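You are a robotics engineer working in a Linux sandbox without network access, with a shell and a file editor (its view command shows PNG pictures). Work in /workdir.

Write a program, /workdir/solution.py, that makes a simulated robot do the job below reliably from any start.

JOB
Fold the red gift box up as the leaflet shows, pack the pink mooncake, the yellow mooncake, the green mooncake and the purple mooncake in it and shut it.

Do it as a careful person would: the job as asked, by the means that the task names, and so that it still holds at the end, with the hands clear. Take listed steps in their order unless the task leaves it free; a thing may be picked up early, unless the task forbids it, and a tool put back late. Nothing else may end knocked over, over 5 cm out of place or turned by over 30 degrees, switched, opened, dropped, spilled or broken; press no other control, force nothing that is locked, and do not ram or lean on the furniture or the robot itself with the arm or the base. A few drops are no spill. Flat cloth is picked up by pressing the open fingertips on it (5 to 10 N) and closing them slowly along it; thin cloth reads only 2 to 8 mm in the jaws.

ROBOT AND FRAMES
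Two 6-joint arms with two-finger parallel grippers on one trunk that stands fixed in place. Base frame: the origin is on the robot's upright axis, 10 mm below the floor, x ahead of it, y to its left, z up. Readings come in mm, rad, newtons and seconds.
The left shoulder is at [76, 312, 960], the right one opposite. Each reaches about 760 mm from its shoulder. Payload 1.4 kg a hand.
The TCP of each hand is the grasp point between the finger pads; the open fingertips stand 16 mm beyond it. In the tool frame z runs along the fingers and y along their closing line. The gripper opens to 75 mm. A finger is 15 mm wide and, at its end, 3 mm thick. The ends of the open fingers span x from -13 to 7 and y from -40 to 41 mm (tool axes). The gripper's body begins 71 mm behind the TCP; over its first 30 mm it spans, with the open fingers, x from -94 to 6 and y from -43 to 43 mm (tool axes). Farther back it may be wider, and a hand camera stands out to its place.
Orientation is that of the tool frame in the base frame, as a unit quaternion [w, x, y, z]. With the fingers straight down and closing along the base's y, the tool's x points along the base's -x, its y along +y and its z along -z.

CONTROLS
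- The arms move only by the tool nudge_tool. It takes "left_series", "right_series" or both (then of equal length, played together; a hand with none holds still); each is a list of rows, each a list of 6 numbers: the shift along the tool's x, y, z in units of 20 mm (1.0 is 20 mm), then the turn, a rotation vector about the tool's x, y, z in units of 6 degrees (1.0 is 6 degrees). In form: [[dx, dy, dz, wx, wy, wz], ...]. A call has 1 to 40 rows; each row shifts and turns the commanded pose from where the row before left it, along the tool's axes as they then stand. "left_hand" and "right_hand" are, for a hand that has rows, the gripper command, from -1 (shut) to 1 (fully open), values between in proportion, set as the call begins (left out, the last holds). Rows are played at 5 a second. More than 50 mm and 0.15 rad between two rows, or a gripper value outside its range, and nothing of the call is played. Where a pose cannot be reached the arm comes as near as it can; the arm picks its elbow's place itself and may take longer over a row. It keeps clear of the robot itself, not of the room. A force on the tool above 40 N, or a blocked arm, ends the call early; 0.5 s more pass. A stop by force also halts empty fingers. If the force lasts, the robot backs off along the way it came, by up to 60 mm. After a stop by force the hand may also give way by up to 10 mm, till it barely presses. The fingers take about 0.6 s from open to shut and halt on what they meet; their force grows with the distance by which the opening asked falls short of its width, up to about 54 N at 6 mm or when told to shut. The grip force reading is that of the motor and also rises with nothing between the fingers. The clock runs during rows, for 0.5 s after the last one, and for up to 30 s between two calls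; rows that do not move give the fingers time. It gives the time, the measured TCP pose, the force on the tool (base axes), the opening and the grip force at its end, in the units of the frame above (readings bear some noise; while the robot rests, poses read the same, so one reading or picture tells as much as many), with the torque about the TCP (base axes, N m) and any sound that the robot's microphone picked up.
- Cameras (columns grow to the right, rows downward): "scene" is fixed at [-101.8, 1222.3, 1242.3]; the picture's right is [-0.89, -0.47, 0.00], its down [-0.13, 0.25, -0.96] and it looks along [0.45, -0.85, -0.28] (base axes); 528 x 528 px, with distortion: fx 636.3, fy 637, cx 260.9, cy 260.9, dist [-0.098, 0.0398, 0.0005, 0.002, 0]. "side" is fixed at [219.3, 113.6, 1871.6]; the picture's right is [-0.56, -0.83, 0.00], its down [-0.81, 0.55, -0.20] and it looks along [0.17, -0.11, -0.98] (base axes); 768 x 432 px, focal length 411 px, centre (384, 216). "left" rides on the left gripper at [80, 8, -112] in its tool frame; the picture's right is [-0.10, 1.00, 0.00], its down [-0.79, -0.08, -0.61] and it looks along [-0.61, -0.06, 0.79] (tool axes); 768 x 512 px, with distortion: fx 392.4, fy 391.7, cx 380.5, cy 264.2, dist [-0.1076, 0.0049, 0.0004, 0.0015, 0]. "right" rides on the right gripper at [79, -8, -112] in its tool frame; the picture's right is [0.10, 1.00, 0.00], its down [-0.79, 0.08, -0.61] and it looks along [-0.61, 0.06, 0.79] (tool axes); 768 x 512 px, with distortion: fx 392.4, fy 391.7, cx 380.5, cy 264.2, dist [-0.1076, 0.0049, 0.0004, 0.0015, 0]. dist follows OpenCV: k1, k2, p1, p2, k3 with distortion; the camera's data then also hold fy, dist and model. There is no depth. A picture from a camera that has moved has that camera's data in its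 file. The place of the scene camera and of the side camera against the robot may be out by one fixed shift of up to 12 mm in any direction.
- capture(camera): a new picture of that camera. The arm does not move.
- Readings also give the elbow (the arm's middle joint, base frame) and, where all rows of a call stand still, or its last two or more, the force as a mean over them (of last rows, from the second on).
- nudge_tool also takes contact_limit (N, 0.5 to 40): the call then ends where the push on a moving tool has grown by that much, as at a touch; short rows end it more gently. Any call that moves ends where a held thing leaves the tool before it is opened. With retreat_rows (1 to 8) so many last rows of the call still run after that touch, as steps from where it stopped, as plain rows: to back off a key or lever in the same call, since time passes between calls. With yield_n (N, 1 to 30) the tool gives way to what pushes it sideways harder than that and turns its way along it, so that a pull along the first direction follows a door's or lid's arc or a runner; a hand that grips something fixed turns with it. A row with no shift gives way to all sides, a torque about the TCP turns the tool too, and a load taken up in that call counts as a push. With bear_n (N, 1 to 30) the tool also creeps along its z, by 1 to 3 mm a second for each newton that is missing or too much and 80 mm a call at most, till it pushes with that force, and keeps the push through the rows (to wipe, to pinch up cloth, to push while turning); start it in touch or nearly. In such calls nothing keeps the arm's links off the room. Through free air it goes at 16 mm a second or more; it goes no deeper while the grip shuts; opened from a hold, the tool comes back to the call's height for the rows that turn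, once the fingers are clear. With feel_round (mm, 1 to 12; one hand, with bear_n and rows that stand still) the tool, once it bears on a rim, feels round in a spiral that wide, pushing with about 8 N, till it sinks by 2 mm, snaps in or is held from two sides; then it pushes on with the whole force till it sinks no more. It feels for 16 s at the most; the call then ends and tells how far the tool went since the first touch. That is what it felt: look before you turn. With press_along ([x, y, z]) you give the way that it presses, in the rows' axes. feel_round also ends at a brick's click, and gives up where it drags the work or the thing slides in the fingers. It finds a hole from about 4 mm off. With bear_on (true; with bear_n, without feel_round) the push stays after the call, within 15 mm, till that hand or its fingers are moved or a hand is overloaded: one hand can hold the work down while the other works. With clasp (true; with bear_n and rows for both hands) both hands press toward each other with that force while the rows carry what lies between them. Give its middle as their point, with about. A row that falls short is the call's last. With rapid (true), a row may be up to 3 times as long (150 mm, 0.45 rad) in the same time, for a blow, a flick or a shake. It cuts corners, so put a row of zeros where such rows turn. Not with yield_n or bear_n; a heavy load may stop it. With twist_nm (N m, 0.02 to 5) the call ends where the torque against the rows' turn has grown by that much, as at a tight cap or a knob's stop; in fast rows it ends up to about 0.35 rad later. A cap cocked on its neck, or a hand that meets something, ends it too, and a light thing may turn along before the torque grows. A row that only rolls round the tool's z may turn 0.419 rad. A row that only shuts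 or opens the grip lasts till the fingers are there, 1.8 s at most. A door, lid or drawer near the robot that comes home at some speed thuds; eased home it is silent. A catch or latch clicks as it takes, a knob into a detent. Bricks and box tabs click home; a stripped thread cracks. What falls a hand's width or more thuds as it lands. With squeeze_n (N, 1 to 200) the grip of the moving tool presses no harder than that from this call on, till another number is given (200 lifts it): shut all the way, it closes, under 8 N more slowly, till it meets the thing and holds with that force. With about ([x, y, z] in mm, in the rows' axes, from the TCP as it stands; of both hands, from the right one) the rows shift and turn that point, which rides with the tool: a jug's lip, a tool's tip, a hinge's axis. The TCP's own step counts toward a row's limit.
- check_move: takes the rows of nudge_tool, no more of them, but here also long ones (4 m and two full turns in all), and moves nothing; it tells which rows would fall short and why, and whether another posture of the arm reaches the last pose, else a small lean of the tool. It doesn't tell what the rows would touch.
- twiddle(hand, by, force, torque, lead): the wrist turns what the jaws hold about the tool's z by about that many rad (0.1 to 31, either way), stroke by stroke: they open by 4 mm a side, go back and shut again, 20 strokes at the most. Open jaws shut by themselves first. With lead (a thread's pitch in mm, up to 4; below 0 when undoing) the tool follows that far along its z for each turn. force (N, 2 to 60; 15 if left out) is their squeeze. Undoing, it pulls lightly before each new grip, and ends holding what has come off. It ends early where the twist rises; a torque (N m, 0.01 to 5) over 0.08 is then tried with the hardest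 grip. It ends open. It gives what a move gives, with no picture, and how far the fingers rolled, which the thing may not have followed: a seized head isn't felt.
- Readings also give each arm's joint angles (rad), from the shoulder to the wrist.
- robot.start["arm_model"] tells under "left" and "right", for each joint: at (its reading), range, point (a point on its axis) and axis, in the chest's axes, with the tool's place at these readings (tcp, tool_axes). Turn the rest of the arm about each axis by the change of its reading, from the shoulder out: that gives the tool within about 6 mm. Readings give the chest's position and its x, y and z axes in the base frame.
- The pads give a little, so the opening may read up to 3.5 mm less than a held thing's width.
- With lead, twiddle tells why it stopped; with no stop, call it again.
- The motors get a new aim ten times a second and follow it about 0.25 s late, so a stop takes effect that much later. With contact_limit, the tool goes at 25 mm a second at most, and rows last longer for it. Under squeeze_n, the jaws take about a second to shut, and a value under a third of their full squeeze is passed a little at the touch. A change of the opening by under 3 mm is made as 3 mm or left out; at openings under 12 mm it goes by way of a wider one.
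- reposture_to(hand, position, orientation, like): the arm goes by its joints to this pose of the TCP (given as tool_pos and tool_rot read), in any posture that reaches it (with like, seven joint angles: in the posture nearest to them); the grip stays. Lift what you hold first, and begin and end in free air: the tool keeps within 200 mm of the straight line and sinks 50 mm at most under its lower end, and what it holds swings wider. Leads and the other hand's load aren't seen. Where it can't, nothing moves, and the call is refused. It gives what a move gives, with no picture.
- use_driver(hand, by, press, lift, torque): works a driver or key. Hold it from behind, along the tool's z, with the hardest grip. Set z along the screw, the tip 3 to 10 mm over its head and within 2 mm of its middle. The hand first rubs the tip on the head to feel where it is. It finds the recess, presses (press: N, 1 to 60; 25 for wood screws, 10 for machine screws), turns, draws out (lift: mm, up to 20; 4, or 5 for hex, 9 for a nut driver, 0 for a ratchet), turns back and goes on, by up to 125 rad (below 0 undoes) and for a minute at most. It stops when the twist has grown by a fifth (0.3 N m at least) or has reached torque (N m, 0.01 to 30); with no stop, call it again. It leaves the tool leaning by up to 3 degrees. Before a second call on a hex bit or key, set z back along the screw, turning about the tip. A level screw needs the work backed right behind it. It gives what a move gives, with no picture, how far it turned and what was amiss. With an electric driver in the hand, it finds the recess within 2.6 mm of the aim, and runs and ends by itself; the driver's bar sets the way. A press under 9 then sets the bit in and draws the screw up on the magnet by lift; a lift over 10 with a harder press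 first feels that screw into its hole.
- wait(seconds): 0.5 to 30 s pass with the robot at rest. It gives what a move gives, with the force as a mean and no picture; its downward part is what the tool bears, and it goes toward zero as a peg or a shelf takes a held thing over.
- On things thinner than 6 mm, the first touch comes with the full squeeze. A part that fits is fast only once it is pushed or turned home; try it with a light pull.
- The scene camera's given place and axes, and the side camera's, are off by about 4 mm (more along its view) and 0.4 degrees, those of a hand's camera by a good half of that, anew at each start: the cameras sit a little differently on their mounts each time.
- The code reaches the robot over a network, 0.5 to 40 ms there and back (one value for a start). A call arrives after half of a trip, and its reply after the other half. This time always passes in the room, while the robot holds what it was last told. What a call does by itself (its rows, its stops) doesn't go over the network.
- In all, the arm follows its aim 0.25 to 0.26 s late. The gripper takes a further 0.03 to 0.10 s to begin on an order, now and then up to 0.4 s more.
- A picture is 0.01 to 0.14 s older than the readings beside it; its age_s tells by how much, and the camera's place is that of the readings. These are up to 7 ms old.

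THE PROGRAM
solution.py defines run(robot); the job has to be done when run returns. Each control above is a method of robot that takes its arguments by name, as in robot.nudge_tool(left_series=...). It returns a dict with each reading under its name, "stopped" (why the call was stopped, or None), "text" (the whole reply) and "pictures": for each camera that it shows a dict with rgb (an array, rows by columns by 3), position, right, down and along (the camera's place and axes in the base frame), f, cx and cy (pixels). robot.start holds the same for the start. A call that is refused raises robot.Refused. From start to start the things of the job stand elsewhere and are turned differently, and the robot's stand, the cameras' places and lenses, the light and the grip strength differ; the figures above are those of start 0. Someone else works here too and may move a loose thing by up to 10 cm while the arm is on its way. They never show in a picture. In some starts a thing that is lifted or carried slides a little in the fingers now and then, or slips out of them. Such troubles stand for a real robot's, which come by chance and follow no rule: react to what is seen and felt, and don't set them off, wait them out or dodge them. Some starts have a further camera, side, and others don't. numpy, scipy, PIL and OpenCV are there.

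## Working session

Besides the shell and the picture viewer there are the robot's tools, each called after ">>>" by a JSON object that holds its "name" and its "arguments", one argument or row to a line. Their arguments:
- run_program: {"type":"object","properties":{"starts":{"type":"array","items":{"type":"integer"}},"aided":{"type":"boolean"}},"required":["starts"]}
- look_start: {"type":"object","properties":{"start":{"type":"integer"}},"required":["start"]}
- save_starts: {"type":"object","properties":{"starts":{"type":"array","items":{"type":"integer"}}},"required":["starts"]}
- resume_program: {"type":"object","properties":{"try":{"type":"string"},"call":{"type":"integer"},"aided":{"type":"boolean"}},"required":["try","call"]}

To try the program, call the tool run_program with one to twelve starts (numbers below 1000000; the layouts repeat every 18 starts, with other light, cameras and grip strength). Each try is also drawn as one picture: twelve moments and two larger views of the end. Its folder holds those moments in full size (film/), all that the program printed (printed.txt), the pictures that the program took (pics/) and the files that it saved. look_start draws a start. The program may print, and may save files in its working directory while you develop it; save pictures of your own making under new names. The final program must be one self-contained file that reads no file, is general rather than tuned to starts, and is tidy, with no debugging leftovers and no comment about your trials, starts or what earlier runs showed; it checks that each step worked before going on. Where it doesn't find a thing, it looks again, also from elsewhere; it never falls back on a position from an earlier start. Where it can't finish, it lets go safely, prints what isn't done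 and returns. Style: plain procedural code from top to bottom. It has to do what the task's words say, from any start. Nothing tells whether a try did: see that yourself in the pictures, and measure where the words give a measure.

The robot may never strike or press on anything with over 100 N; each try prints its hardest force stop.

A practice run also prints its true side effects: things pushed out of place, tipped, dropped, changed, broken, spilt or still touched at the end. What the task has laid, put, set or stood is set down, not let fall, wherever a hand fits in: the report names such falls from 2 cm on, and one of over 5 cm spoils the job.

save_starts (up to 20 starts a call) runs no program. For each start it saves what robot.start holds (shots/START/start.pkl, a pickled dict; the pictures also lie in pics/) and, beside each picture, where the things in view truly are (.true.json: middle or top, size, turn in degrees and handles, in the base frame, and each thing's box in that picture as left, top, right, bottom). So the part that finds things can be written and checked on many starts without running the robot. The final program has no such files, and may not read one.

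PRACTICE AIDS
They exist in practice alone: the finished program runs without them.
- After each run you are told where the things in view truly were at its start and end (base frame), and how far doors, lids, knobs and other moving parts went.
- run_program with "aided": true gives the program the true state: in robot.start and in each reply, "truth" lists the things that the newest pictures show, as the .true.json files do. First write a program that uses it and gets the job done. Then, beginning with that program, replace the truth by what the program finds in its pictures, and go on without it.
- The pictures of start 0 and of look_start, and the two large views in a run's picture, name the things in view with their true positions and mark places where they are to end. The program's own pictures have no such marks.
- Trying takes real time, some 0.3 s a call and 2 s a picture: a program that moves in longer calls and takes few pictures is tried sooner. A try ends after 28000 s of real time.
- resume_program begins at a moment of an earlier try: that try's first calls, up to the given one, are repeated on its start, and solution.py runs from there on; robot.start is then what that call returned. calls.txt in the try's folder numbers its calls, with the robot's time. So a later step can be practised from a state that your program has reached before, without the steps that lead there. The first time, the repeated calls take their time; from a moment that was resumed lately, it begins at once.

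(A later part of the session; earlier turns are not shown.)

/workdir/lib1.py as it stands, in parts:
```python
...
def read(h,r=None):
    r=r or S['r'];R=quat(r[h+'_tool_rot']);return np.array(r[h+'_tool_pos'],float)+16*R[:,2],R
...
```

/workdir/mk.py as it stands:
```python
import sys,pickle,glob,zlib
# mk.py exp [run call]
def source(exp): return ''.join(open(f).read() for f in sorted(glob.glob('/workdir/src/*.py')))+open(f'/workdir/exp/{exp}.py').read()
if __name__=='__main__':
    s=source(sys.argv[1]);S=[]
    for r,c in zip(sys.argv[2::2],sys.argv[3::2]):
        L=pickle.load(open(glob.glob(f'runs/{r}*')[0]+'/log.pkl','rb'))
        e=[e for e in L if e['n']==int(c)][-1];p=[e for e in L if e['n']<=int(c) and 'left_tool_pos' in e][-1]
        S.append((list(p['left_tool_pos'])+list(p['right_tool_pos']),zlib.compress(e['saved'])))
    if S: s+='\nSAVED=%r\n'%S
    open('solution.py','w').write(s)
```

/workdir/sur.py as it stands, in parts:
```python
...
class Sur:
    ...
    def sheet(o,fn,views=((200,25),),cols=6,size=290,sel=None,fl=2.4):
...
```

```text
truly, at the end (base frame, mm): red gift box middle [428.0, 7.0, 734.0], turned -91.0 degrees; red gift box right wall top middle [427.0, -78.0, 792.0], turned to 81.0 degrees (shut 90.0, open 0.0); red gift box left wall top middle [429.0, 93.0, 792.0], turned to 83.8 degrees (shut 90.0, open 0.0); red gift box right outer wall middle [427.0, -81.0, 763.0], turned to 89.6 degrees (shut 90.0, open 0.0); red gift box left outer wall middle [429.0, 96.0, 763.0], turned to 89.6 degrees (shut 90.0, open 0.0); red gift box right inner wall middle [427.0, -74.0, 764.0], turned to 98.2 degrees (shut 90.0, open 0.0); red gift box left inner wall middle [429.0, 89.0, 764.0], turned to 95.4 degrees (shut 90.0, open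 0.0)
truly, parts that move: red gift box left front ear turns from 90 (shut) to 0 (open) degrees: -0 at the start, -0 to 153 on the way, 89.6 at the end; red gift box front wall turns from 90 (shut) to 0 (open) degrees: 0 at the start, 0 to 127.4 on the way, 89.3 at the end; red gift box left outer wall turns from 90 (shut) to 0 (open) degrees: 0 at the start, 0 to 90.8 on the way, 89.6 at the end; red gift box left wall top turns from 90 (shut) to 0 (open) degrees: 0 at the start, 0 to 98 on the way, 83.8 at the end; red gift box left inner wall turns from 90 (shut) to 0 (open) degrees: 0 at the start, 0 to 109.9 on the way, 95.4 at the end; red gift box right front ear turns from 90 (shut) to 0 (open) degrees: -0 at the start, -0 to 152.9 on the way, 89.6 at the end; red gift box left back ear turns from 90 (shut) to 0 (open) degrees: 0 at the start, -34.5 to 136.6 on the way, 89.6 at the end; red gift box back wall turns from 90 (shut) to 0 (open) degrees: -0 at the start, -0 to 150.1 on the way, 91.1 at the end
The box is folded, packed and shut.

start 204: the program ran to its end; ended at 847 s after 488 calls; force stops 0; side effects: none; picture: runs/091_start204/film.png
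truly, at the start (base frame, mm): red gift box middle [415.0, -82.0, 733.0], turned -81.0 degrees; pink mooncake middle [655.0, -297.0, 744.0], turned 113.0 degrees; red gift box inside top [419.0, -81.0, 735.0], turned -81.0 degrees; yellow mooncake middle [468.0, -390.0, 744.0], turned 42.0 degrees; green mooncake middle [372.0, 247.0, 744.0], turned 126.0 degrees; purple mooncake middle [613.0, 218.0, 744.0], turned -167.0 degrees; red gift box right front ear middle [343.0, -209.0, 733.0], turned to -0.0 degrees (shut 90.0, open 0.0); red gift box left inner wall middle [386.0, 97.0, 733.0], turned to 0.0 degrees (shut 90.0, open 0.0); red gift box right outer wall middle [434.0, -198.0, 733.0], turned to 0.0 degrees (shut 90.0, open 0.0); red gift box left wall top middle [391.0, 66.0, 733.0], turned to 0.0 degrees (shut 90.0, open 0.0); red gift box front wall middle [323.0, -97.0, 733.0], turned to 0.0 degrees (shut 90.0, open 0.0); red gift box left front ear middle [306.0, 15.0, 733.0], turned to -0.0 degrees (shut 90.0, open 0.0); red gift box right wall top middle [439.0, -230.0, 733.0], turned to 0.0 degrees (shut 90.0, open 0.0); red gift box left outer wall middle [396.0, 34.0, 733.0], turned to 0.0 degrees (shut 90.0, open 0.0); red gift box right inner wall middle [444.0, -261.0, 733.0], turned to 0.0 degrees (shut 90.0, open 0.0); red gift box right back ear middle [524.0, -179.0, 733.0], turned to 0.0 degrees (shut 90.0, open 0.0)
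truly, at the end (base frame, mm): red gift box middle [392.0, 4.0, 733.0], turned -92.0 degrees; red gift box left wall top middle [395.0, 89.0, 792.0], turned to 86.8 degrees (shut 90.0, open 0.0); red gift box right wall top middle [389.0, -81.0, 792.0], turned to 83.3 degrees (shut 90.0, open 0.0); red gift box left outer wall middle [395.0, 93.0, 763.0], turned to 89.5 degrees (shut 90.0, open 0.0); red gift box left inner wall middle [395.0, 86.0, 763.0], turned to 92.5 degrees (shut 90.0, open 0.0); red gift box right outer wall middle [389.0, -84.0, 763.0], turned to 89.6 degrees (shut 90.0, open 0.0); red gift box right inner wall middle [389.0, -77.0, 764.0], turned to 95.9 degrees (shut 90.0, open 0.0)
truly, parts that move: red gift box right front ear turns from 90 (shut) to 0 (open) degrees: -0 at the start, -0 to 155.6 on the way, 89.6 at the end; red gift box left inner wall turns from 90 (shut) to 0 (open) degrees: 0 at the start, 0 to 109.6 on the way, 92.5 at the end; red gift box right outer wall turns from 90 (shut) to 0 (open) degrees: 0 at the start, 0 to 90.7 on the way, 89.6 at the end; red gift box left wall top turns from 90 (shut) to 0 (open) degrees: 0 at the start, 0 to 97.7 on the way, 86.8 at the end; red gift box front wall turns from 90 (shut) to 0 (open) degrees: 0 at the start, 0 to 127.5 on the way, 89.1 at the end; red gift box left front ear turns from 90 (shut) to 0 (open) degrees: -0 at the start, -0 to 153.3 on the way, 89.6 at the end; red gift box right wall top turns from 90 (shut) to 0 (open) degrees: 0 at the start, 0 to 98.1 on the way, 83.3 at the end; red gift box left outer wall turns from 90 (shut) to 0 (open) degrees: 0 at the start, -0.1 to 90.8 on the way, 89.5 at the end
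The box is folded, packed and shut.

start 205: the program ran to its end; ended at 1033 s after 614 calls; force stops 0; side effects: none; picture: runs/091_start205/film.png
truly, at the start (base frame, mm): red gift box middle [440.0, -61.0, 738.0], turned 112.0 degrees; pink mooncake middle [480.0, -344.0, 748.0], turned -97.0 degrees; red gift box inside top [437.0, -62.0, 739.0], turned 112.0 degrees; yellow mooncake middle [382.0, -325.0, 748.0], turned -172.0 degrees; green mooncake middle [446.0, 249.0, 748.0], turned 101.0 degrees; purple mooncake middle [399.0, 321.0, 748.0], turned -62.0 degrees; red gift box right inner wall middle [373.0, 108.0, 738.0], turned to 0.0 degrees (shut 90.0, open 0.0); red gift box right wall top middle [384.0, 78.0, 738.0], turned to 0.0 degrees (shut 90.0, open 0.0); red gift box right outer wall middle [396.0, 48.0, 738.0], turned to 0.0 degrees (shut 90.0, open 0.0); red gift box right back ear middle [313.0, 10.0, 738.0], turned to 0.0 degrees (shut 90.0, open 0.0); red gift box right front ear middle [483.0, 79.0, 738.0], turned to -0.0 degrees (shut 90.0, open 0.0); red gift box right lid wing middle [231.0, -39.0, 738.0], turned to 0.0 degrees (shut 90.0, open 0.0); red gift box back wall middle [354.0, -96.0, 738.0], turned to -0.0 degrees (shut 90.0, open 0.0); red gift box front wall middle [526.0, -26.0, 738.0], turned to 0.0 degrees (shut 90.0, open 0.0); red gift box lid middle [269.0, -130.0, 738.0], turned to -0.0 degrees (shut 90.0, open 0.0); red gift box tuck flap middle [188.0, -162.0, 738.0], turned to -0.0 degrees (shut 90.0, open 0.0)
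truly, at the end (base frame, mm): red gift box middle [399.0, 1.0, 738.0], turned -90.0 degrees; red gift box right wall top middle [399.0, -84.0, 796.0], turned to 80.0 degrees (shut 90.0, open 0.0); red gift box left wall top middle [399.0, 86.0, 796.0], turned to 87.4 degrees (shut 90.0, open 0.0); red gift box right outer wall middle [399.0, -87.0, 767.0], turned to 89.6 degrees (shut 90.0, open 0.0); red gift box left outer wall middle [399.0, 90.0, 767.0], turned to 89.5 degrees (shut 90.0, open 0.0); red gift box right inner wall middle [399.0, -80.0, 768.0], turned to 99.1 degrees (shut 90.0, open 0.0); red gift box left inner wall middle [399.0, 83.0, 767.0], turned to 91.9 degrees (shut 90.0, open 0.0); red gift box left lid wing middle [398.0, 76.0, 772.0], turned to 96.9 degrees (shut 90.0, open 0.0)
truly, parts that move: red gift box right inner wall turns from 90 (shut) to 0 (open) degrees: 0 at the start, 0 to 108.3 on the way, 99.1 at the end; red gift box right wall top turns from 90 (shut) to 0 (open) degrees: 0 at the start, 0 to 98.2 on the way, 80 at the end; red gift box right outer wall turns from 90 (shut) to 0 (open) degrees: 0 at the start, 0 to 90.5 on the way, 89.6 at the end; red gift box right back ear turns from 90 (shut) to 0 (open) degrees: 0 at the start, -52.8 to 140 on the way, 89.6 at the end; red gift box right front ear turns from 90 (shut) to 0 (open) degrees: -0 at the start, -0 to 154.3 on the way, 89.6 at the end; red gift box right lid wing turns from 90 (shut) to 0 (open) degrees: 0 at the start, 0 to 172 on the way, 96.9 at the end; red gift box back wall turns from 90 (shut) to 0 (open) degrees: -0 at the start, -0 to 155.3 on the way, 91.3 at the end; red gift box front wall turns from 90 (shut) to 0 (open) degrees: 0 at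 the start, -0.1 to 127.5 on the way, 89.1 at the end
The box is folded, packed and shut.

start 206: the program ran to its end; ended at 873 s after 521 calls; force stops 0; side effects: none; picture: runs/091_start206/film.png
truly, at the start (base frame, mm): red gift box middle [445.0, -82.0, 748.0], turned -70.0 degrees; pink mooncake middle [639.0, -233.0, 759.0], turned -145.0 degrees; red gift box inside top [449.0, -80.0, 750.0], turned -70.0 degrees; yellow mooncake middle [546.0, -392.0, 759.0], turned 51.0 degrees; green mooncake middle [669.0, 116.0, 759.0], turned -87.0 degrees; purple mooncake middle [622.0, 226.0, 759.0], turned -11.0 degrees; red gift box right front ear middle [397.0, -220.0, 748.0], turned to -0.0 degrees (shut 90.0, open 0.0); red gift box front wall middle [358.0, -113.0, 748.0], turned to 0.0 degrees (shut 90.0, open 0.0); red gift box right outer wall middle [485.0, -192.0, 748.0], turned to 0.0 degrees (shut 90.0, open 0.0); red gift box right wall top middle [496.0, -223.0, 748.0], turned to 0.0 degrees (shut 90.0, open 0.0); red gift box right inner wall middle [507.0, -253.0, 748.0], turned to 0.0 degrees (shut 90.0, open 0.0); red gift box left front ear middle [321.0, -6.0, 748.0], turned to -0.0 degrees (shut 90.0, open 0.0); red gift box right back ear middle [570.0, -158.0, 748.0], turned to 0.0 degrees (shut 90.0, open 0.0); red gift box left outer wall middle [405.0, 29.0, 748.0], turned to 0.0 degrees (shut 90.0, open 0.0); red gift box back wall middle [533.0, -50.0, 748.0], turned to -0.0 degrees (shut 90.0, open 0.0); red gift box left wall top middle [395.0, 59.0, 748.0], turned to 0.0 degrees (shut 90.0, open 0.0)
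truly, at the end (base frame, mm): red gift box middle [391.0, -13.0, 748.0], turned -88.0 degrees; red gift box right wall top middle [394.0, -98.0, 807.0], turned to 80.5 degrees (shut 90.0, open 0.0); red gift box right outer wall middle [394.0, -101.0, 778.0], turned to 89.6 degrees (shut 90.0, open 0.0); red gift box right inner wall middle [394.0, -94.0, 779.0], turned to 98.7 degrees (shut 90.0, open 0.0); red gift box left wall top middle [389.0, 72.0, 807.0], turned to 82.5 degrees (shut 90.0, open 0.0); red gift box left outer wall middle [389.0, 76.0, 778.0], turned to 89.6 degrees (shut 90.0, open 0.0); red gift box left inner wall middle [389.0, 69.0, 779.0], turned to 96.7 degrees (shut 90.0, open 0.0); red gift box left lid wing middle [388.0, 62.0, 783.0], turned to 96.9 degrees (shut 90.0, open 0.0)
truly, parts that move: red gift box right front ear turns from 90 (shut) to 0 (open) degrees: -0 at the start, -0 to 155.8 on the way, 89.6 at the end; red gift box front wall turns from 90 (shut) to 0 (open) degrees: 0 at the start, 0 to 127.1 on the way, 89.1 at the end; red gift box right outer wall turns from 90 (shut) to 0 (open) degrees: 0 at the start, 0 to 90.5 on the way, 89.6 at the end; red gift box right wall top turns from 90 (shut) to 0 (open) degrees: 0 at the start, 0 to 99 on the way, 80.5 at the end; red gift box right inner wall turns from 90 (shut) to 0 (open) degrees: 0 at the start, 0 to 109.9 on the way, 98.7 at the end; red gift box left front ear turns from 90 (shut) to 0 (open) degrees: -0 at the start, -0 to 153.9 on the way, 89.6 at the end; red gift box right back ear turns from 90 (shut) to 0 (open) degrees: 0 at the start, -47 to 138.8 on the way, 89.6 at the end; red gift box left outer wall turns from 90 (shut) to 0 (open) degrees: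 0 at the start, -0.1 to 91 on the way, 89.6 at the end
The box is folded, packed and shut.

start 207: the program ran to its end; ended at 881 s after 529 calls; force stops 0; side effects: none; picture: runs/091_start207/film.png
truly, at the start (base frame, mm): red gift box middle [432.0, -23.0, 741.0], turned -123.0 degrees; pink mooncake middle [413.0, -262.0, 752.0], turned 157.0 degrees; red gift box inside top [436.0, -25.0, 743.0], turned -123.0 degrees; yellow mooncake middle [530.0, -316.0, 752.0], turned -65.0 degrees; green mooncake middle [608.0, 242.0, 752.0], turned 5.0 degrees; purple mooncake middle [535.0, 264.0, 752.0], turned -173.0 degrees; red gift box right inner wall middle [334.0, -176.0, 741.0], turned to 0.0 degrees (shut 90.0, open 0.0); red gift box right wall top middle [351.0, -149.0, 741.0], turned to 0.0 degrees (shut 90.0, open 0.0); red gift box right outer wall middle [369.0, -122.0, 741.0], turned to 0.0 degrees (shut 90.0, open 0.0); red gift box right front ear middle [294.0, -69.0, 741.0], turned to -0.0 degrees (shut 90.0, open 0.0); red gift box right back ear middle [448.0, -168.0, 741.0], turned to 0.0 degrees (shut 90.0, open 0.0); red gift box front wall middle [354.0, 27.0, 741.0], turned to 0.0 degrees (shut 90.0, open 0.0); red gift box back wall middle [511.0, -74.0, 741.0], turned to -0.0 degrees (shut 90.0, open 0.0); red gift box right lid wing middle [536.0, -207.0, 741.0], turned to 0.0 degrees (shut 90.0, open 0.0); red gift box lid middle [588.0, -123.0, 741.0], turned to -0.0 degrees (shut 90.0, open 0.0); red gift box left front ear middle [416.0, 122.0, 741.0], turned to -0.0 degrees (shut 90.0, open 0.0)
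truly, at the end (base frame, mm): red gift box middle [402.0, 11.0, 741.0], turned -90.0 degrees; red gift box left wall top middle [402.0, 96.0, 800.0], turned to 80.6 degrees (shut 90.0, open 0.0); red gift box left outer wall middle [402.0, 99.0, 771.0], turned to 89.6 degrees (shut 90.0, open 0.0); red gift box left inner wall middle [402.0, 92.0, 772.0], turned to 98.6 degrees (shut 90.0, open 0.0); red gift box right wall top middle [401.0, -74.0, 800.0], turned to 81.1 degrees (shut 90.0, open 0.0); red gift box right outer wall middle [401.0, -78.0, 771.0], turned to 89.6 degrees (shut 90.0, open 0.0); red gift box right inner wall middle [401.0, -71.0, 772.0], turned to 98.1 degrees (shut 90.0, open 0.0)
truly, parts that move: red gift box right inner wall turns from 90 (shut) to 0 (open) degrees: 0 at the start, 0 to 109.9 on the way, 98.1 at the end; red gift box right wall top turns from 90 (shut) to 0 (open) degrees: 0 at the start, 0 to 98.2 on the way, 81.1 at the end; red gift box right outer wall turns from 90 (shut) to 0 (open) degrees: 0 at the start, 0 to 90.5 on the way, 89.6 at the end; red gift box right front ear turns from 90 (shut) to 0 (open) degrees: -0 at the start, -0 to 154.1 on the way, 89.6 at the end; red gift box right back ear turns from 90 (shut) to 0 (open) degrees: 0 at the start, -40.3 to 137.4 on the way, 89.6 at the end; red gift box front wall turns from 90 (shut) to 0 (open) degrees: 0 at the start, 0 to 127.5 on the way, 89.1 at the end; red gift box back wall turns from 90 (shut) to 0 (open) degrees: -0 at the start, -0 to 151.7 on the way, 91.3 at the end; red gift box right lid wing turns from 90 (shut) to 0 (open) degrees: 0 at the start, 0 to 172 on the way, 97.4 at the end
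The box is folded, packed and shut.

start 208: the program ran to its end; ended at 863 s after 502 calls; force stops 0; side effects: none; picture: runs/091_start208/film.png
truly, at the start (base frame, mm): red gift box middle [369.0, -25.0, 735.0], turned -121.0 degrees; pink mooncake middle [447.0, -441.0, 746.0], turned 140.0 degrees; red gift box inside top [372.0, -27.0, 737.0], turned -121.0 degrees; yellow mooncake middle [213.0, -436.0, 746.0], turned -173.0 degrees; green mooncake middle [454.0, 228.0, 746.0], turned -88.0 degrees; purple mooncake middle [603.0, 117.0, 746.0], turned -36.0 degrees; red gift box front wall middle [290.0, 23.0, 735.0], turned to 0.0 degrees (shut 90.0, open 0.0); red gift box left front ear middle [349.0, 120.0, 735.0], turned to -0.0 degrees (shut 90.0, open 0.0); red gift box right inner wall middle [275.0, -180.0, 735.0], turned to 0.0 degrees (shut 90.0, open 0.0); red gift box right front ear middle [231.0, -74.0, 735.0], turned to -0.0 degrees (shut 90.0, open 0.0); red gift box right back ear middle [388.0, -170.0, 735.0], turned to 0.0 degrees (shut 90.0, open 0.0); red gift box right wall top middle [291.0, -153.0, 735.0], turned to 0.0 degrees (shut 90.0, open 0.0); red gift box left outer wall middle [430.0, 75.0, 735.0], turned to 0.0 degrees (shut 90.0, open 0.0); red gift box left wall top middle [447.0, 103.0, 735.0], turned to 0.0 degrees (shut 90.0, open 0.0); red gift box right outer wall middle [308.0, -125.0, 735.0], turned to 0.0 degrees (shut 90.0, open 0.0); red gift box right lid wing middle [477.0, -206.0, 735.0], turned to 0.0 degrees (shut 90.0, open 0.0)
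truly, at the end (base frame, mm): red gift box middle [393.0, 2.0, 735.0], turned -87.0 degrees; red gift box left wall top middle [388.0, 87.0, 794.0], turned to 80.8 degrees (shut 90.0, open 0.0); red gift box right wall top middle [398.0, -83.0, 794.0], turned to 80.7 degrees (shut 90.0, open 0.0); red gift box left outer wall middle [388.0, 90.0, 764.0], turned to 89.6 degrees (shut 90.0, open 0.0); red gift box left inner wall middle [389.0, 83.0, 766.0], turned to 98.4 degrees (shut 90.0, open 0.0); red gift box right outer wall middle [398.0, -87.0, 764.0], turned to 89.6 degrees (shut 90.0, open 0.0); red gift box right inner wall middle [398.0, -79.0, 766.0], turned to 98.5 degrees (shut 90.0, open 0.0)
truly, parts that move: red gift box front wall turns from 90 (shut) to 0 (open) degrees: 0 at the start, 0 to 126.8 on the way, 89.1 at the end; red gift box left front ear turns from 90 (shut) to 0 (open) degrees: -0 at the start, -0 to 155.6 on the way, 89.6 at the end; red gift box right inner wall turns from 90 (shut) to 0 (open) degrees: 0 at the start, 0 to 109.4 on the way, 98.5 at the end; red gift box right front ear turns from 90 (shut) to 0 (open) degrees: -0 at the start, -0 to 155.6 on the way, 89.6 at the end; red gift box right back ear turns from 90 (shut) to 0 (open) degrees: 0 at the start, -46.4 to 138.9 on the way, 89.6 at the end; red gift box right wall top turns from 90 (shut) to 0 (open) degrees: 0 at the start, 0 to 98.4 on the way, 80.7 at the end; red gift box left outer wall turns from 90 (shut) to 0 (open) degrees: 0 at the start, -0.1 to 91 on the way, 89.6 at the end; red gift box left wall top turns from 90 (shut) to 0 (open) degrees: 0 at the start, 0 to 97.7 on the way, 80.8 at the end
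The box is folded, packed and shut.

start 209: the program ran to its end; ended at 910 s after 547 calls; force stops 0; side effects: none; picture: runs/091_start209/film.png
truly, at the start (base frame, mm): red gift box middle [423.0, 29.0, 735.0], turned 49.0 degrees; pink mooncake middle [402.0, -219.0, 746.0], turned -53.0 degrees; red gift box inside top [420.0, 31.0, 737.0], turned 49.0 degrees; yellow mooncake middle [518.0, -167.0, 746.0], turned -28.0 degrees; green mooncake middle [263.0, 449.0, 746.0], turned 153.0 degrees; purple mooncake middle [392.0, 369.0, 746.0], turned -93.0 degrees; red gift box right lid wing middle [347.0, 225.0, 735.0], turned to 0.0 degrees (shut 90.0, open 0.0); red gift box lid middle [284.0, 150.0, 735.0], turned to 0.0 degrees (shut 90.0, open 0.0); red gift box right back ear middle [428.0, 175.0, 735.0], turned to 0.0 degrees (shut 90.0, open 0.0); red gift box back wall middle [353.0, 90.0, 735.0], turned to -0.0 degrees (shut 90.0, open 0.0); red gift box tuck flap middle [218.0, 207.0, 735.0], turned to -0.0 degrees (shut 90.0, open 0.0); red gift box right outer wall middle [500.0, 117.0, 735.0], turned to 0.0 degrees (shut 90.0, open 0.0); red gift box left lid wing middle [218.0, 77.0, 735.0], turned to 0.0 degrees (shut 90.0, open 0.0); red gift box right wall top middle [521.0, 142.0, 735.0], turned to 0.0 degrees (shut 90.0, open 0.0); red gift box right inner wall middle [542.0, 166.0, 735.0], turned to 0.0 degrees (shut 90.0, open 0.0); red gift box left back ear middle [279.0, 3.0, 735.0], turned to 0.0 degrees (shut 90.0, open 0.0)
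truly, at the end (base frame, mm): red gift box middle [396.0, -5.0, 735.0], turned -89.0 degrees; red gift box right wall top middle [398.0, -90.0, 794.0], turned to 80.2 degrees (shut 90.0, open 0.0); red gift box left wall top middle [393.0, 80.0, 794.0], turned to 80.4 degrees (shut 90.0, open 0.0); red gift box right outer wall middle [398.0, -94.0, 764.0], turned to 89.6 degrees (shut 90.0, open 0.0); red gift box left outer wall middle [393.0, 83.0, 764.0], turned to 89.6 degrees (shut 90.0, open 0.0); red gift box right inner wall middle [398.0, -87.0, 766.0], turned to 99.0 degrees (shut 90.0, open 0.0); red gift box left inner wall middle [393.0, 76.0, 766.0], turned to 98.8 degrees (shut 90.0, open 0.0)
truly, parts that move: red gift box right lid wing turns from 90 (shut) to 0 (open) degrees: 0 at the start, 0 to 172 on the way, 96.9 at the end; red gift box lid turns from 90 (shut) to 0 (open) degrees: 0 at the start, -31.9 to 90.8 on the way, 90.8 at the end; red gift box right back ear turns from 90 (shut) to 0 (open) degrees: 0 at the start, -48.3 to 138.9 on the way, 89.6 at the end; red gift box back wall turns from 90 (shut) to 0 (open) degrees: -0 at the start, -0 to 154 on the way, 91.3 at the end; red gift box tuck flap turns from 90 (shut) to 0 (open) degrees: -0 at the start, -0.4 to 112 on the way, 88.8 at the end; red gift box right outer wall turns from 90 (shut) to 0 (open) degrees: 0 at the start, 0 to 90.5 on the way, 89.6 at the end; red gift box left lid wing turns from 90 (shut) to 0 (open) degrees: 0 at the start, 0 to 172 on the way, 96.9 at the end; red gift box right wall top turns from 90 (shut) to 0 (open) degrees: 0 at the start, 0 to 98.3 on the way, 80.2 at the end
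The box is folded, packed and shut.

start 210: the program ran to its end; ended at 863 s after 500 calls; force stops 0; side effects: none; picture: runs/091_start210/film.png
truly, at the start (base frame, mm): red gift box middle [325.0, -49.0, 746.0], turned -95.0 degrees; pink mooncake middle [542.0, -263.0, 756.0], turned -159.0 degrees; red gift box inside top [329.0, -49.0, 747.0], turned -95.0 degrees; yellow mooncake middle [437.0, -266.0, 756.0], turned -117.0 degrees; green mooncake middle [521.0, 348.0, 756.0], turned -92.0 degrees; purple mooncake middle [374.0, 293.0, 756.0], turned -5.0 degrees; red gift box left inner wall middle [342.0, 132.0, 746.0], turned to 0.0 degrees (shut 90.0, open 0.0); red gift box left wall top middle [339.0, 100.0, 746.0], turned to 0.0 degrees (shut 90.0, open 0.0); red gift box left outer wall middle [336.0, 68.0, 746.0], turned to 0.0 degrees (shut 90.0, open 0.0); red gift box left front ear middle [245.0, 72.0, 746.0], turned to -0.0 degrees (shut 90.0, open 0.0); red gift box left back ear middle [427.0, 55.0, 746.0], turned to 0.0 degrees (shut 90.0, open 0.0); red gift box front wall middle [233.0, -40.0, 746.0], turned to 0.0 degrees (shut 90.0, open 0.0); red gift box back wall middle [418.0, -58.0, 746.0], turned to -0.0 degrees (shut 90.0, open 0.0); red gift box left lid wing middle [520.0, 31.0, 746.0], turned to 0.0 degrees (shut 90.0, open 0.0); red gift box right inner wall middle [308.0, -230.0, 746.0], turned to 0.0 degrees (shut 90.0, open 0.0); red gift box right wall top middle [311.0, -198.0, 746.0], turned to 0.0 degrees (shut 90.0, open 0.0)
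truly, at the end (base frame, mm): red gift box middle [413.0, -1.0, 746.0], turned -88.0 degrees; red gift box left wall top middle [410.0, 84.0, 804.0], turned to 79.9 degrees (shut 90.0, open 0.0); red gift box right wall top middle [415.0, -87.0, 804.0], turned to 80.4 degrees (shut 90.0, open 0.0); red gift box left outer wall middle [410.0, 87.0, 775.0], turned to 89.6 degrees (shut 90.0, open 0.0); red gift box right outer wall middle [415.0, -90.0, 775.0], turned to 89.6 degrees (shut 90.0, open 0.0); red gift box left inner wall middle [411.0, 80.0, 776.0], turned to 99.3 degrees (shut 90.0, open 0.0); red gift box right inner wall middle [415.0, -83.0, 776.0], turned to 98.8 degrees (shut 90.0, open 0.0)
truly, parts that move: red gift box left inner wall turns from 90 (shut) to 0 (open) degrees: 0 at the start, 0 to 110 on the way, 99.3 at the end; red gift box left wall top turns from 90 (shut) to 0 (open) degrees: 0 at the start, 0 to 98 on the way, 79.9 at the end; red gift box left outer wall turns from 90 (shut) to 0 (open) degrees: 0 at the start, -0.1 to 91 on the way, 89.6 at the end; red gift box left front ear turns from 90 (shut) to 0 (open) degrees: -0 at the start, -0.1 to 152.1 on the way, 89.6 at the end; red gift box left back ear turns from 90 (shut) to 0 (open) degrees: 0 at the start, -38.5 to 139.6 on the way, 89.6 at the end; red gift box front wall turns from 90 (shut) to 0 (open) degrees: 0 at the start, 0 to 127.1 on the way, 89.1 at the end; red gift box back wall turns from 90 (shut) to 0 (open) degrees: -0 at the start, -0.1 to 151.2 on the way, 91.3 at the end; red gift box left lid wing turns from 90 (shut) to 0 (open) degrees: 0 at the start, 0 to 172 on the way, 96.7 at the end
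The box is folded, packed and shut.

start 211: the program ran to its end; ended at 879 s after 510 calls; force stops 0; side effects: none; picture: runs/091_start211/film.png
truly, at the start (base frame, mm): red gift box middle [436.0, -150.0, 745.0], turned -105.0 degrees; pink mooncake middle [391.0, -436.0, 755.0], turned -80.0 degrees; red gift box inside top [440.0, -151.0, 746.0], turned -105.0 degrees; yellow mooncake middle [538.0, -384.0, 755.0], turned -133.0 degrees; green mooncake middle [672.0, 8.0, 755.0], turned 6.0 degrees; purple mooncake middle [402.0, 122.0, 755.0], turned 22.0 degrees; red gift box left front ear middle [377.0, -17.0, 745.0], turned to -0.0 degrees (shut 90.0, open 0.0); red gift box front wall middle [347.0, -126.0, 745.0], turned to 0.0 degrees (shut 90.0, open 0.0); red gift box left outer wall middle [467.0, -37.0, 745.0], turned to 0.0 degrees (shut 90.0, open 0.0); red gift box left wall top middle [475.0, -5.0, 745.0], turned to 0.0 degrees (shut 90.0, open 0.0); red gift box left inner wall middle [483.0, 25.0, 745.0], turned to 0.0 degrees (shut 90.0, open 0.0); red gift box right front ear middle [318.0, -236.0, 745.0], turned to -0.0 degrees (shut 90.0, open 0.0); red gift box left back ear middle [554.0, -64.0, 745.0], turned to 0.0 degrees (shut 90.0, open 0.0); red gift box right outer wall middle [406.0, -264.0, 745.0], turned to 0.0 degrees (shut 90.0, open 0.0); red gift box back wall middle [526.0, -174.0, 745.0], turned to -0.0 degrees (shut 90.0, open 0.0); red gift box right wall top middle [397.0, -295.0, 745.0], turned to 0.0 degrees (shut 90.0, open 0.0)
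truly, at the end (base frame, mm): red gift box middle [394.0, 4.0, 745.0], turned -90.0 degrees; red gift box left wall top middle [394.0, 89.0, 803.0], turned to 80.7 degrees (shut 90.0, open 0.0); red gift box left outer wall middle [394.0, 92.0, 774.0], turned to 89.6 degrees (shut 90.0, open 0.0); red gift box right wall top middle [394.0, -82.0, 803.0], turned to 85.6 degrees (shut 90.0, open 0.0); red gift box left inner wall middle [394.0, 85.0, 775.0], turned to 98.5 degrees (shut 90.0, open 0.0); red gift box right outer wall middle [394.0, -85.0, 774.0], turned to 89.5 degrees (shut 90.0, open 0.0); red gift box right inner wall middle [394.0, -78.0, 775.0], turned to 93.7 degrees (shut 90.0, open 0.0); red gift box right lid wing middle [393.0, -71.0, 779.0], turned to 97.5 degrees (shut 90.0, open 0.0)
truly, parts that move: red gift box left front ear turns from 90 (shut) to 0 (open) degrees: -0 at the start, -0 to 153.1 on the way, 89.6 at the end; red gift box front wall turns from 90 (shut) to 0 (open) degrees: 0 at the start, 0 to 127.4 on the way, 89.1 at the end; red gift box left outer wall turns from 90 (shut) to 0 (open) degrees: 0 at the start, -0.1 to 90.9 on the way, 89.6 at the end; red gift box left wall top turns from 90 (shut) to 0 (open) degrees: 0 at the start, 0 to 98.4 on the way, 80.7 at the end; red gift box left inner wall turns from 90 (shut) to 0 (open) degrees: 0 at the start, 0 to 109.5 on the way, 98.5 at the end; red gift box right front ear turns from 90 (shut) to 0 (open) degrees: -0 at the start, -0 to 155.2 on the way, 89.6 at the end; red gift box left back ear turns from 90 (shut) to 0 (open) degrees: 0 at the start, -50.3 to 137.1 on the way, 89.6 at the end; red gift box right outer wall turns from 90 (shut) to 0 (open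) degrees: 0 at the start, 0 to 90.5 on the way, 89.5 at the end
The box is folded, packed and shut.
```

```bash
cd /workdir; ls runs/091_start201/pics | wc -l; ls runs/091_start201/pics | tail -30 | tr '\n' ' '; tail -8 runs/091_start201/calls.txt | cut -c1-200; grep -n "squeeze_n.*4\b" runs/091_start201/calls.txt | tail -3 | cut -c1-250; grep -n -i "reach\|repost" runs/091_start200/calls.txt | cut -c1-300
```

```text
286
474_side.json 474_side.png 483_right.json 483_right.png 484_scene.json 484_scene.png 485_side.json 485_side.png 493_right.json 493_right.png 494_scene.json 494_scene.png 495_side.json 495_side.png 500_left.json 500_left.png 501_right.json 501_right.png 502_scene.json 502_scene.png 503_side.json 503_side.png 517_left.json 517_left.png 518_right.json 518_right.png 519_scene.json 519_scene.png 520_side.json 520_side.png 476 815.8 s nudge_tool
477 817.9 s nudge_tool
478 820.8 s nudge_tool
479 820.8 s capture
480 820.9 s capture
481 820.9 s capture
482 820.9 s capture
483 825.1 s nudge_tool
159:159 265.9 s reposture_to
160:160 266.6 s reposture_to
308:308 515.0 s reposture_to
309:309 515.8 s reposture_to
441:441 723.0 s reposture_to
442:442 723.7 s reposture_to
```

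View /workdir/runs/091_start200/film.png

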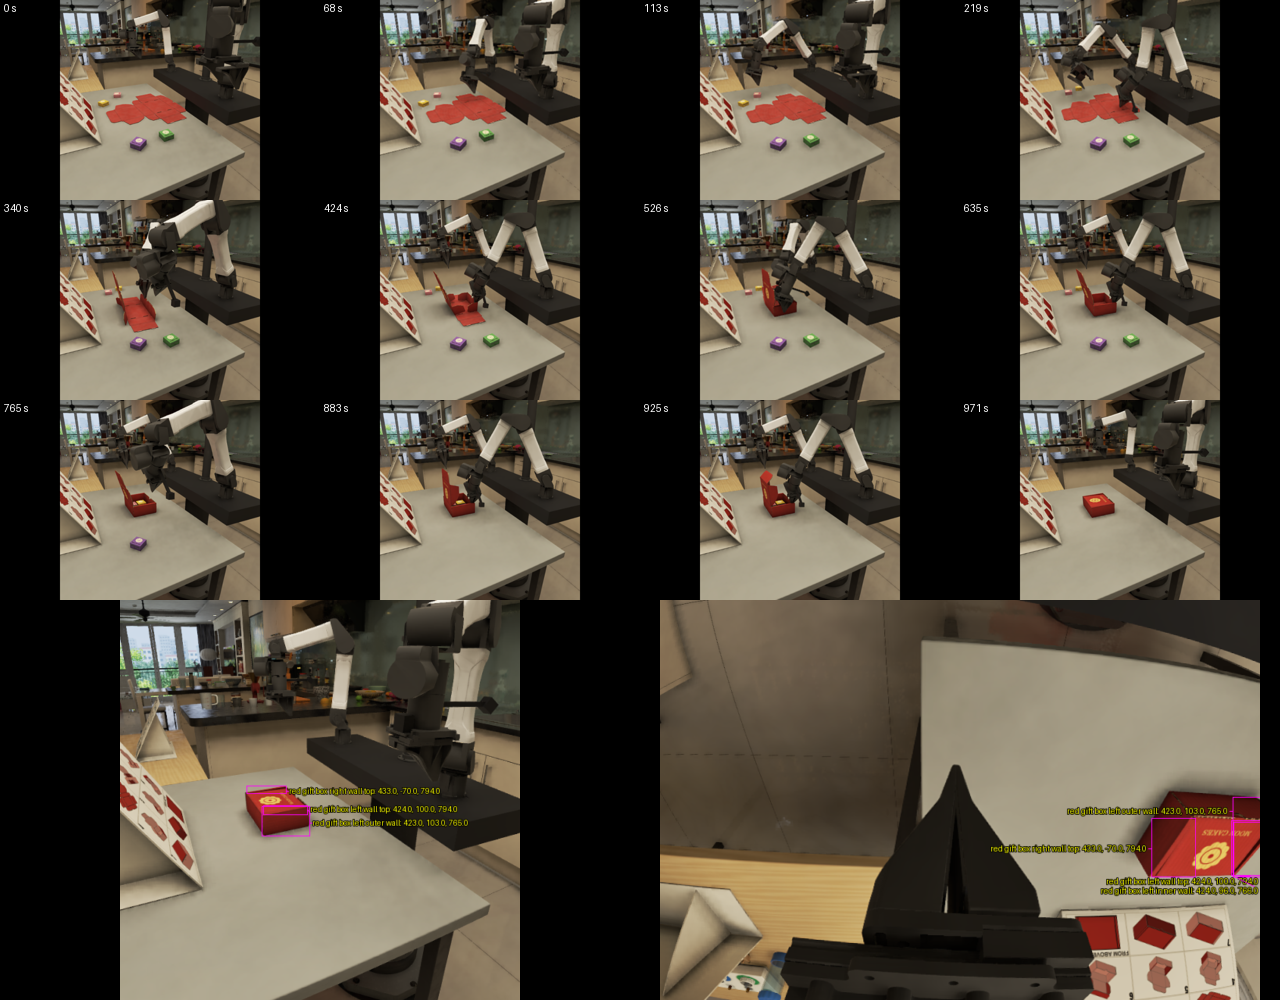

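```bash
cd /workdir && cat > sheet.py <<'E'
import sys,glob,cv2,numpy as np
rows=[]
for d in sorted(glob.glob(f'runs/{sys.argv[1]}*')):
    k=lambda f:int(f.split('/')[-1].split('_')[0])
    Lf,Rf=(sorted(glob.glob(d+f'/pics/*_{h}.png'),key=k) for h in('left','right'));t=[]
    for f in (Lf[-2],Rf[-2],Rf[-1]):
        im=cv2.imread(f);r=im.astype(float);m=np.uint8((r[...,2]-r[...,:2].max(-1))/(r[...,2]+25)>.3);m=cv2.morphologyEx(m,cv2.MORPH_OPEN,np.ones((5,5)))
        n,l,st,c=cv2.connectedComponentsWithStats(m);i=1+st[1:,4].argmax();x,y,w,h=st[i,:4];s=int(max(w,h)*1.1)
        t.append(cv2.resize(cv2.getRectSubPix(im,(s,s),(x+w/2,y+h/2)),(170,170),interpolation=cv2.INTER_AREA))
    t=np.hstack(t);t=np.uint8(255*(t/255)**.7);cv2.putText(t,d.split('start')[1],(2,16),0,.55,(255,255,255),2);rows.append(t)
while len(rows)%3: rows.append(rows[0]*0)
cv2.imwrite('v/sheet.png',np.vstack([np.hstack(rows[i:i+3]) for i in range(0,len(rows),3)]))
E
python3 sheet.py 091
```

```text
(no output)
```

View /workdir/v/sheet.png

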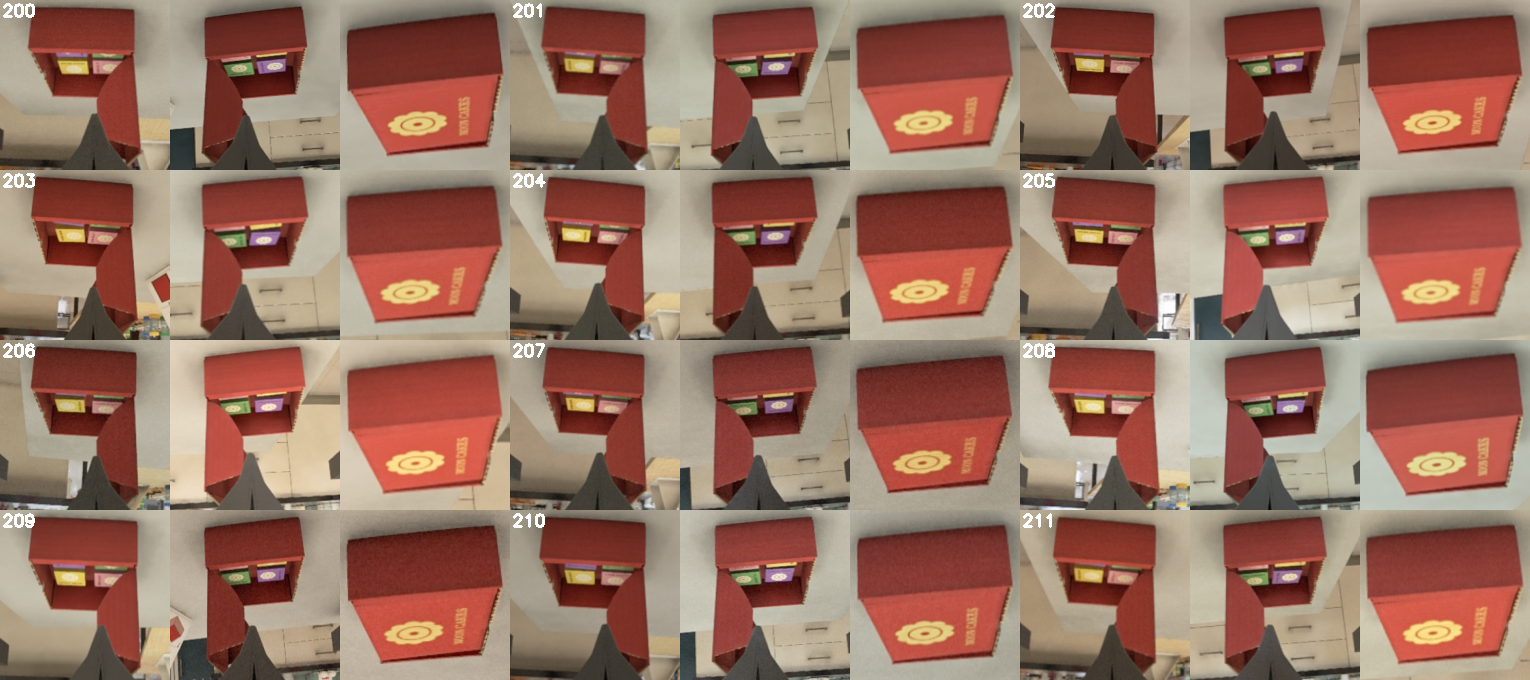

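```bash
cd /workdir && python3 mk.py j && python3 -c "exec(open('solution.py').read())" && grep -c "^def " solution.py
```

```text
175
```

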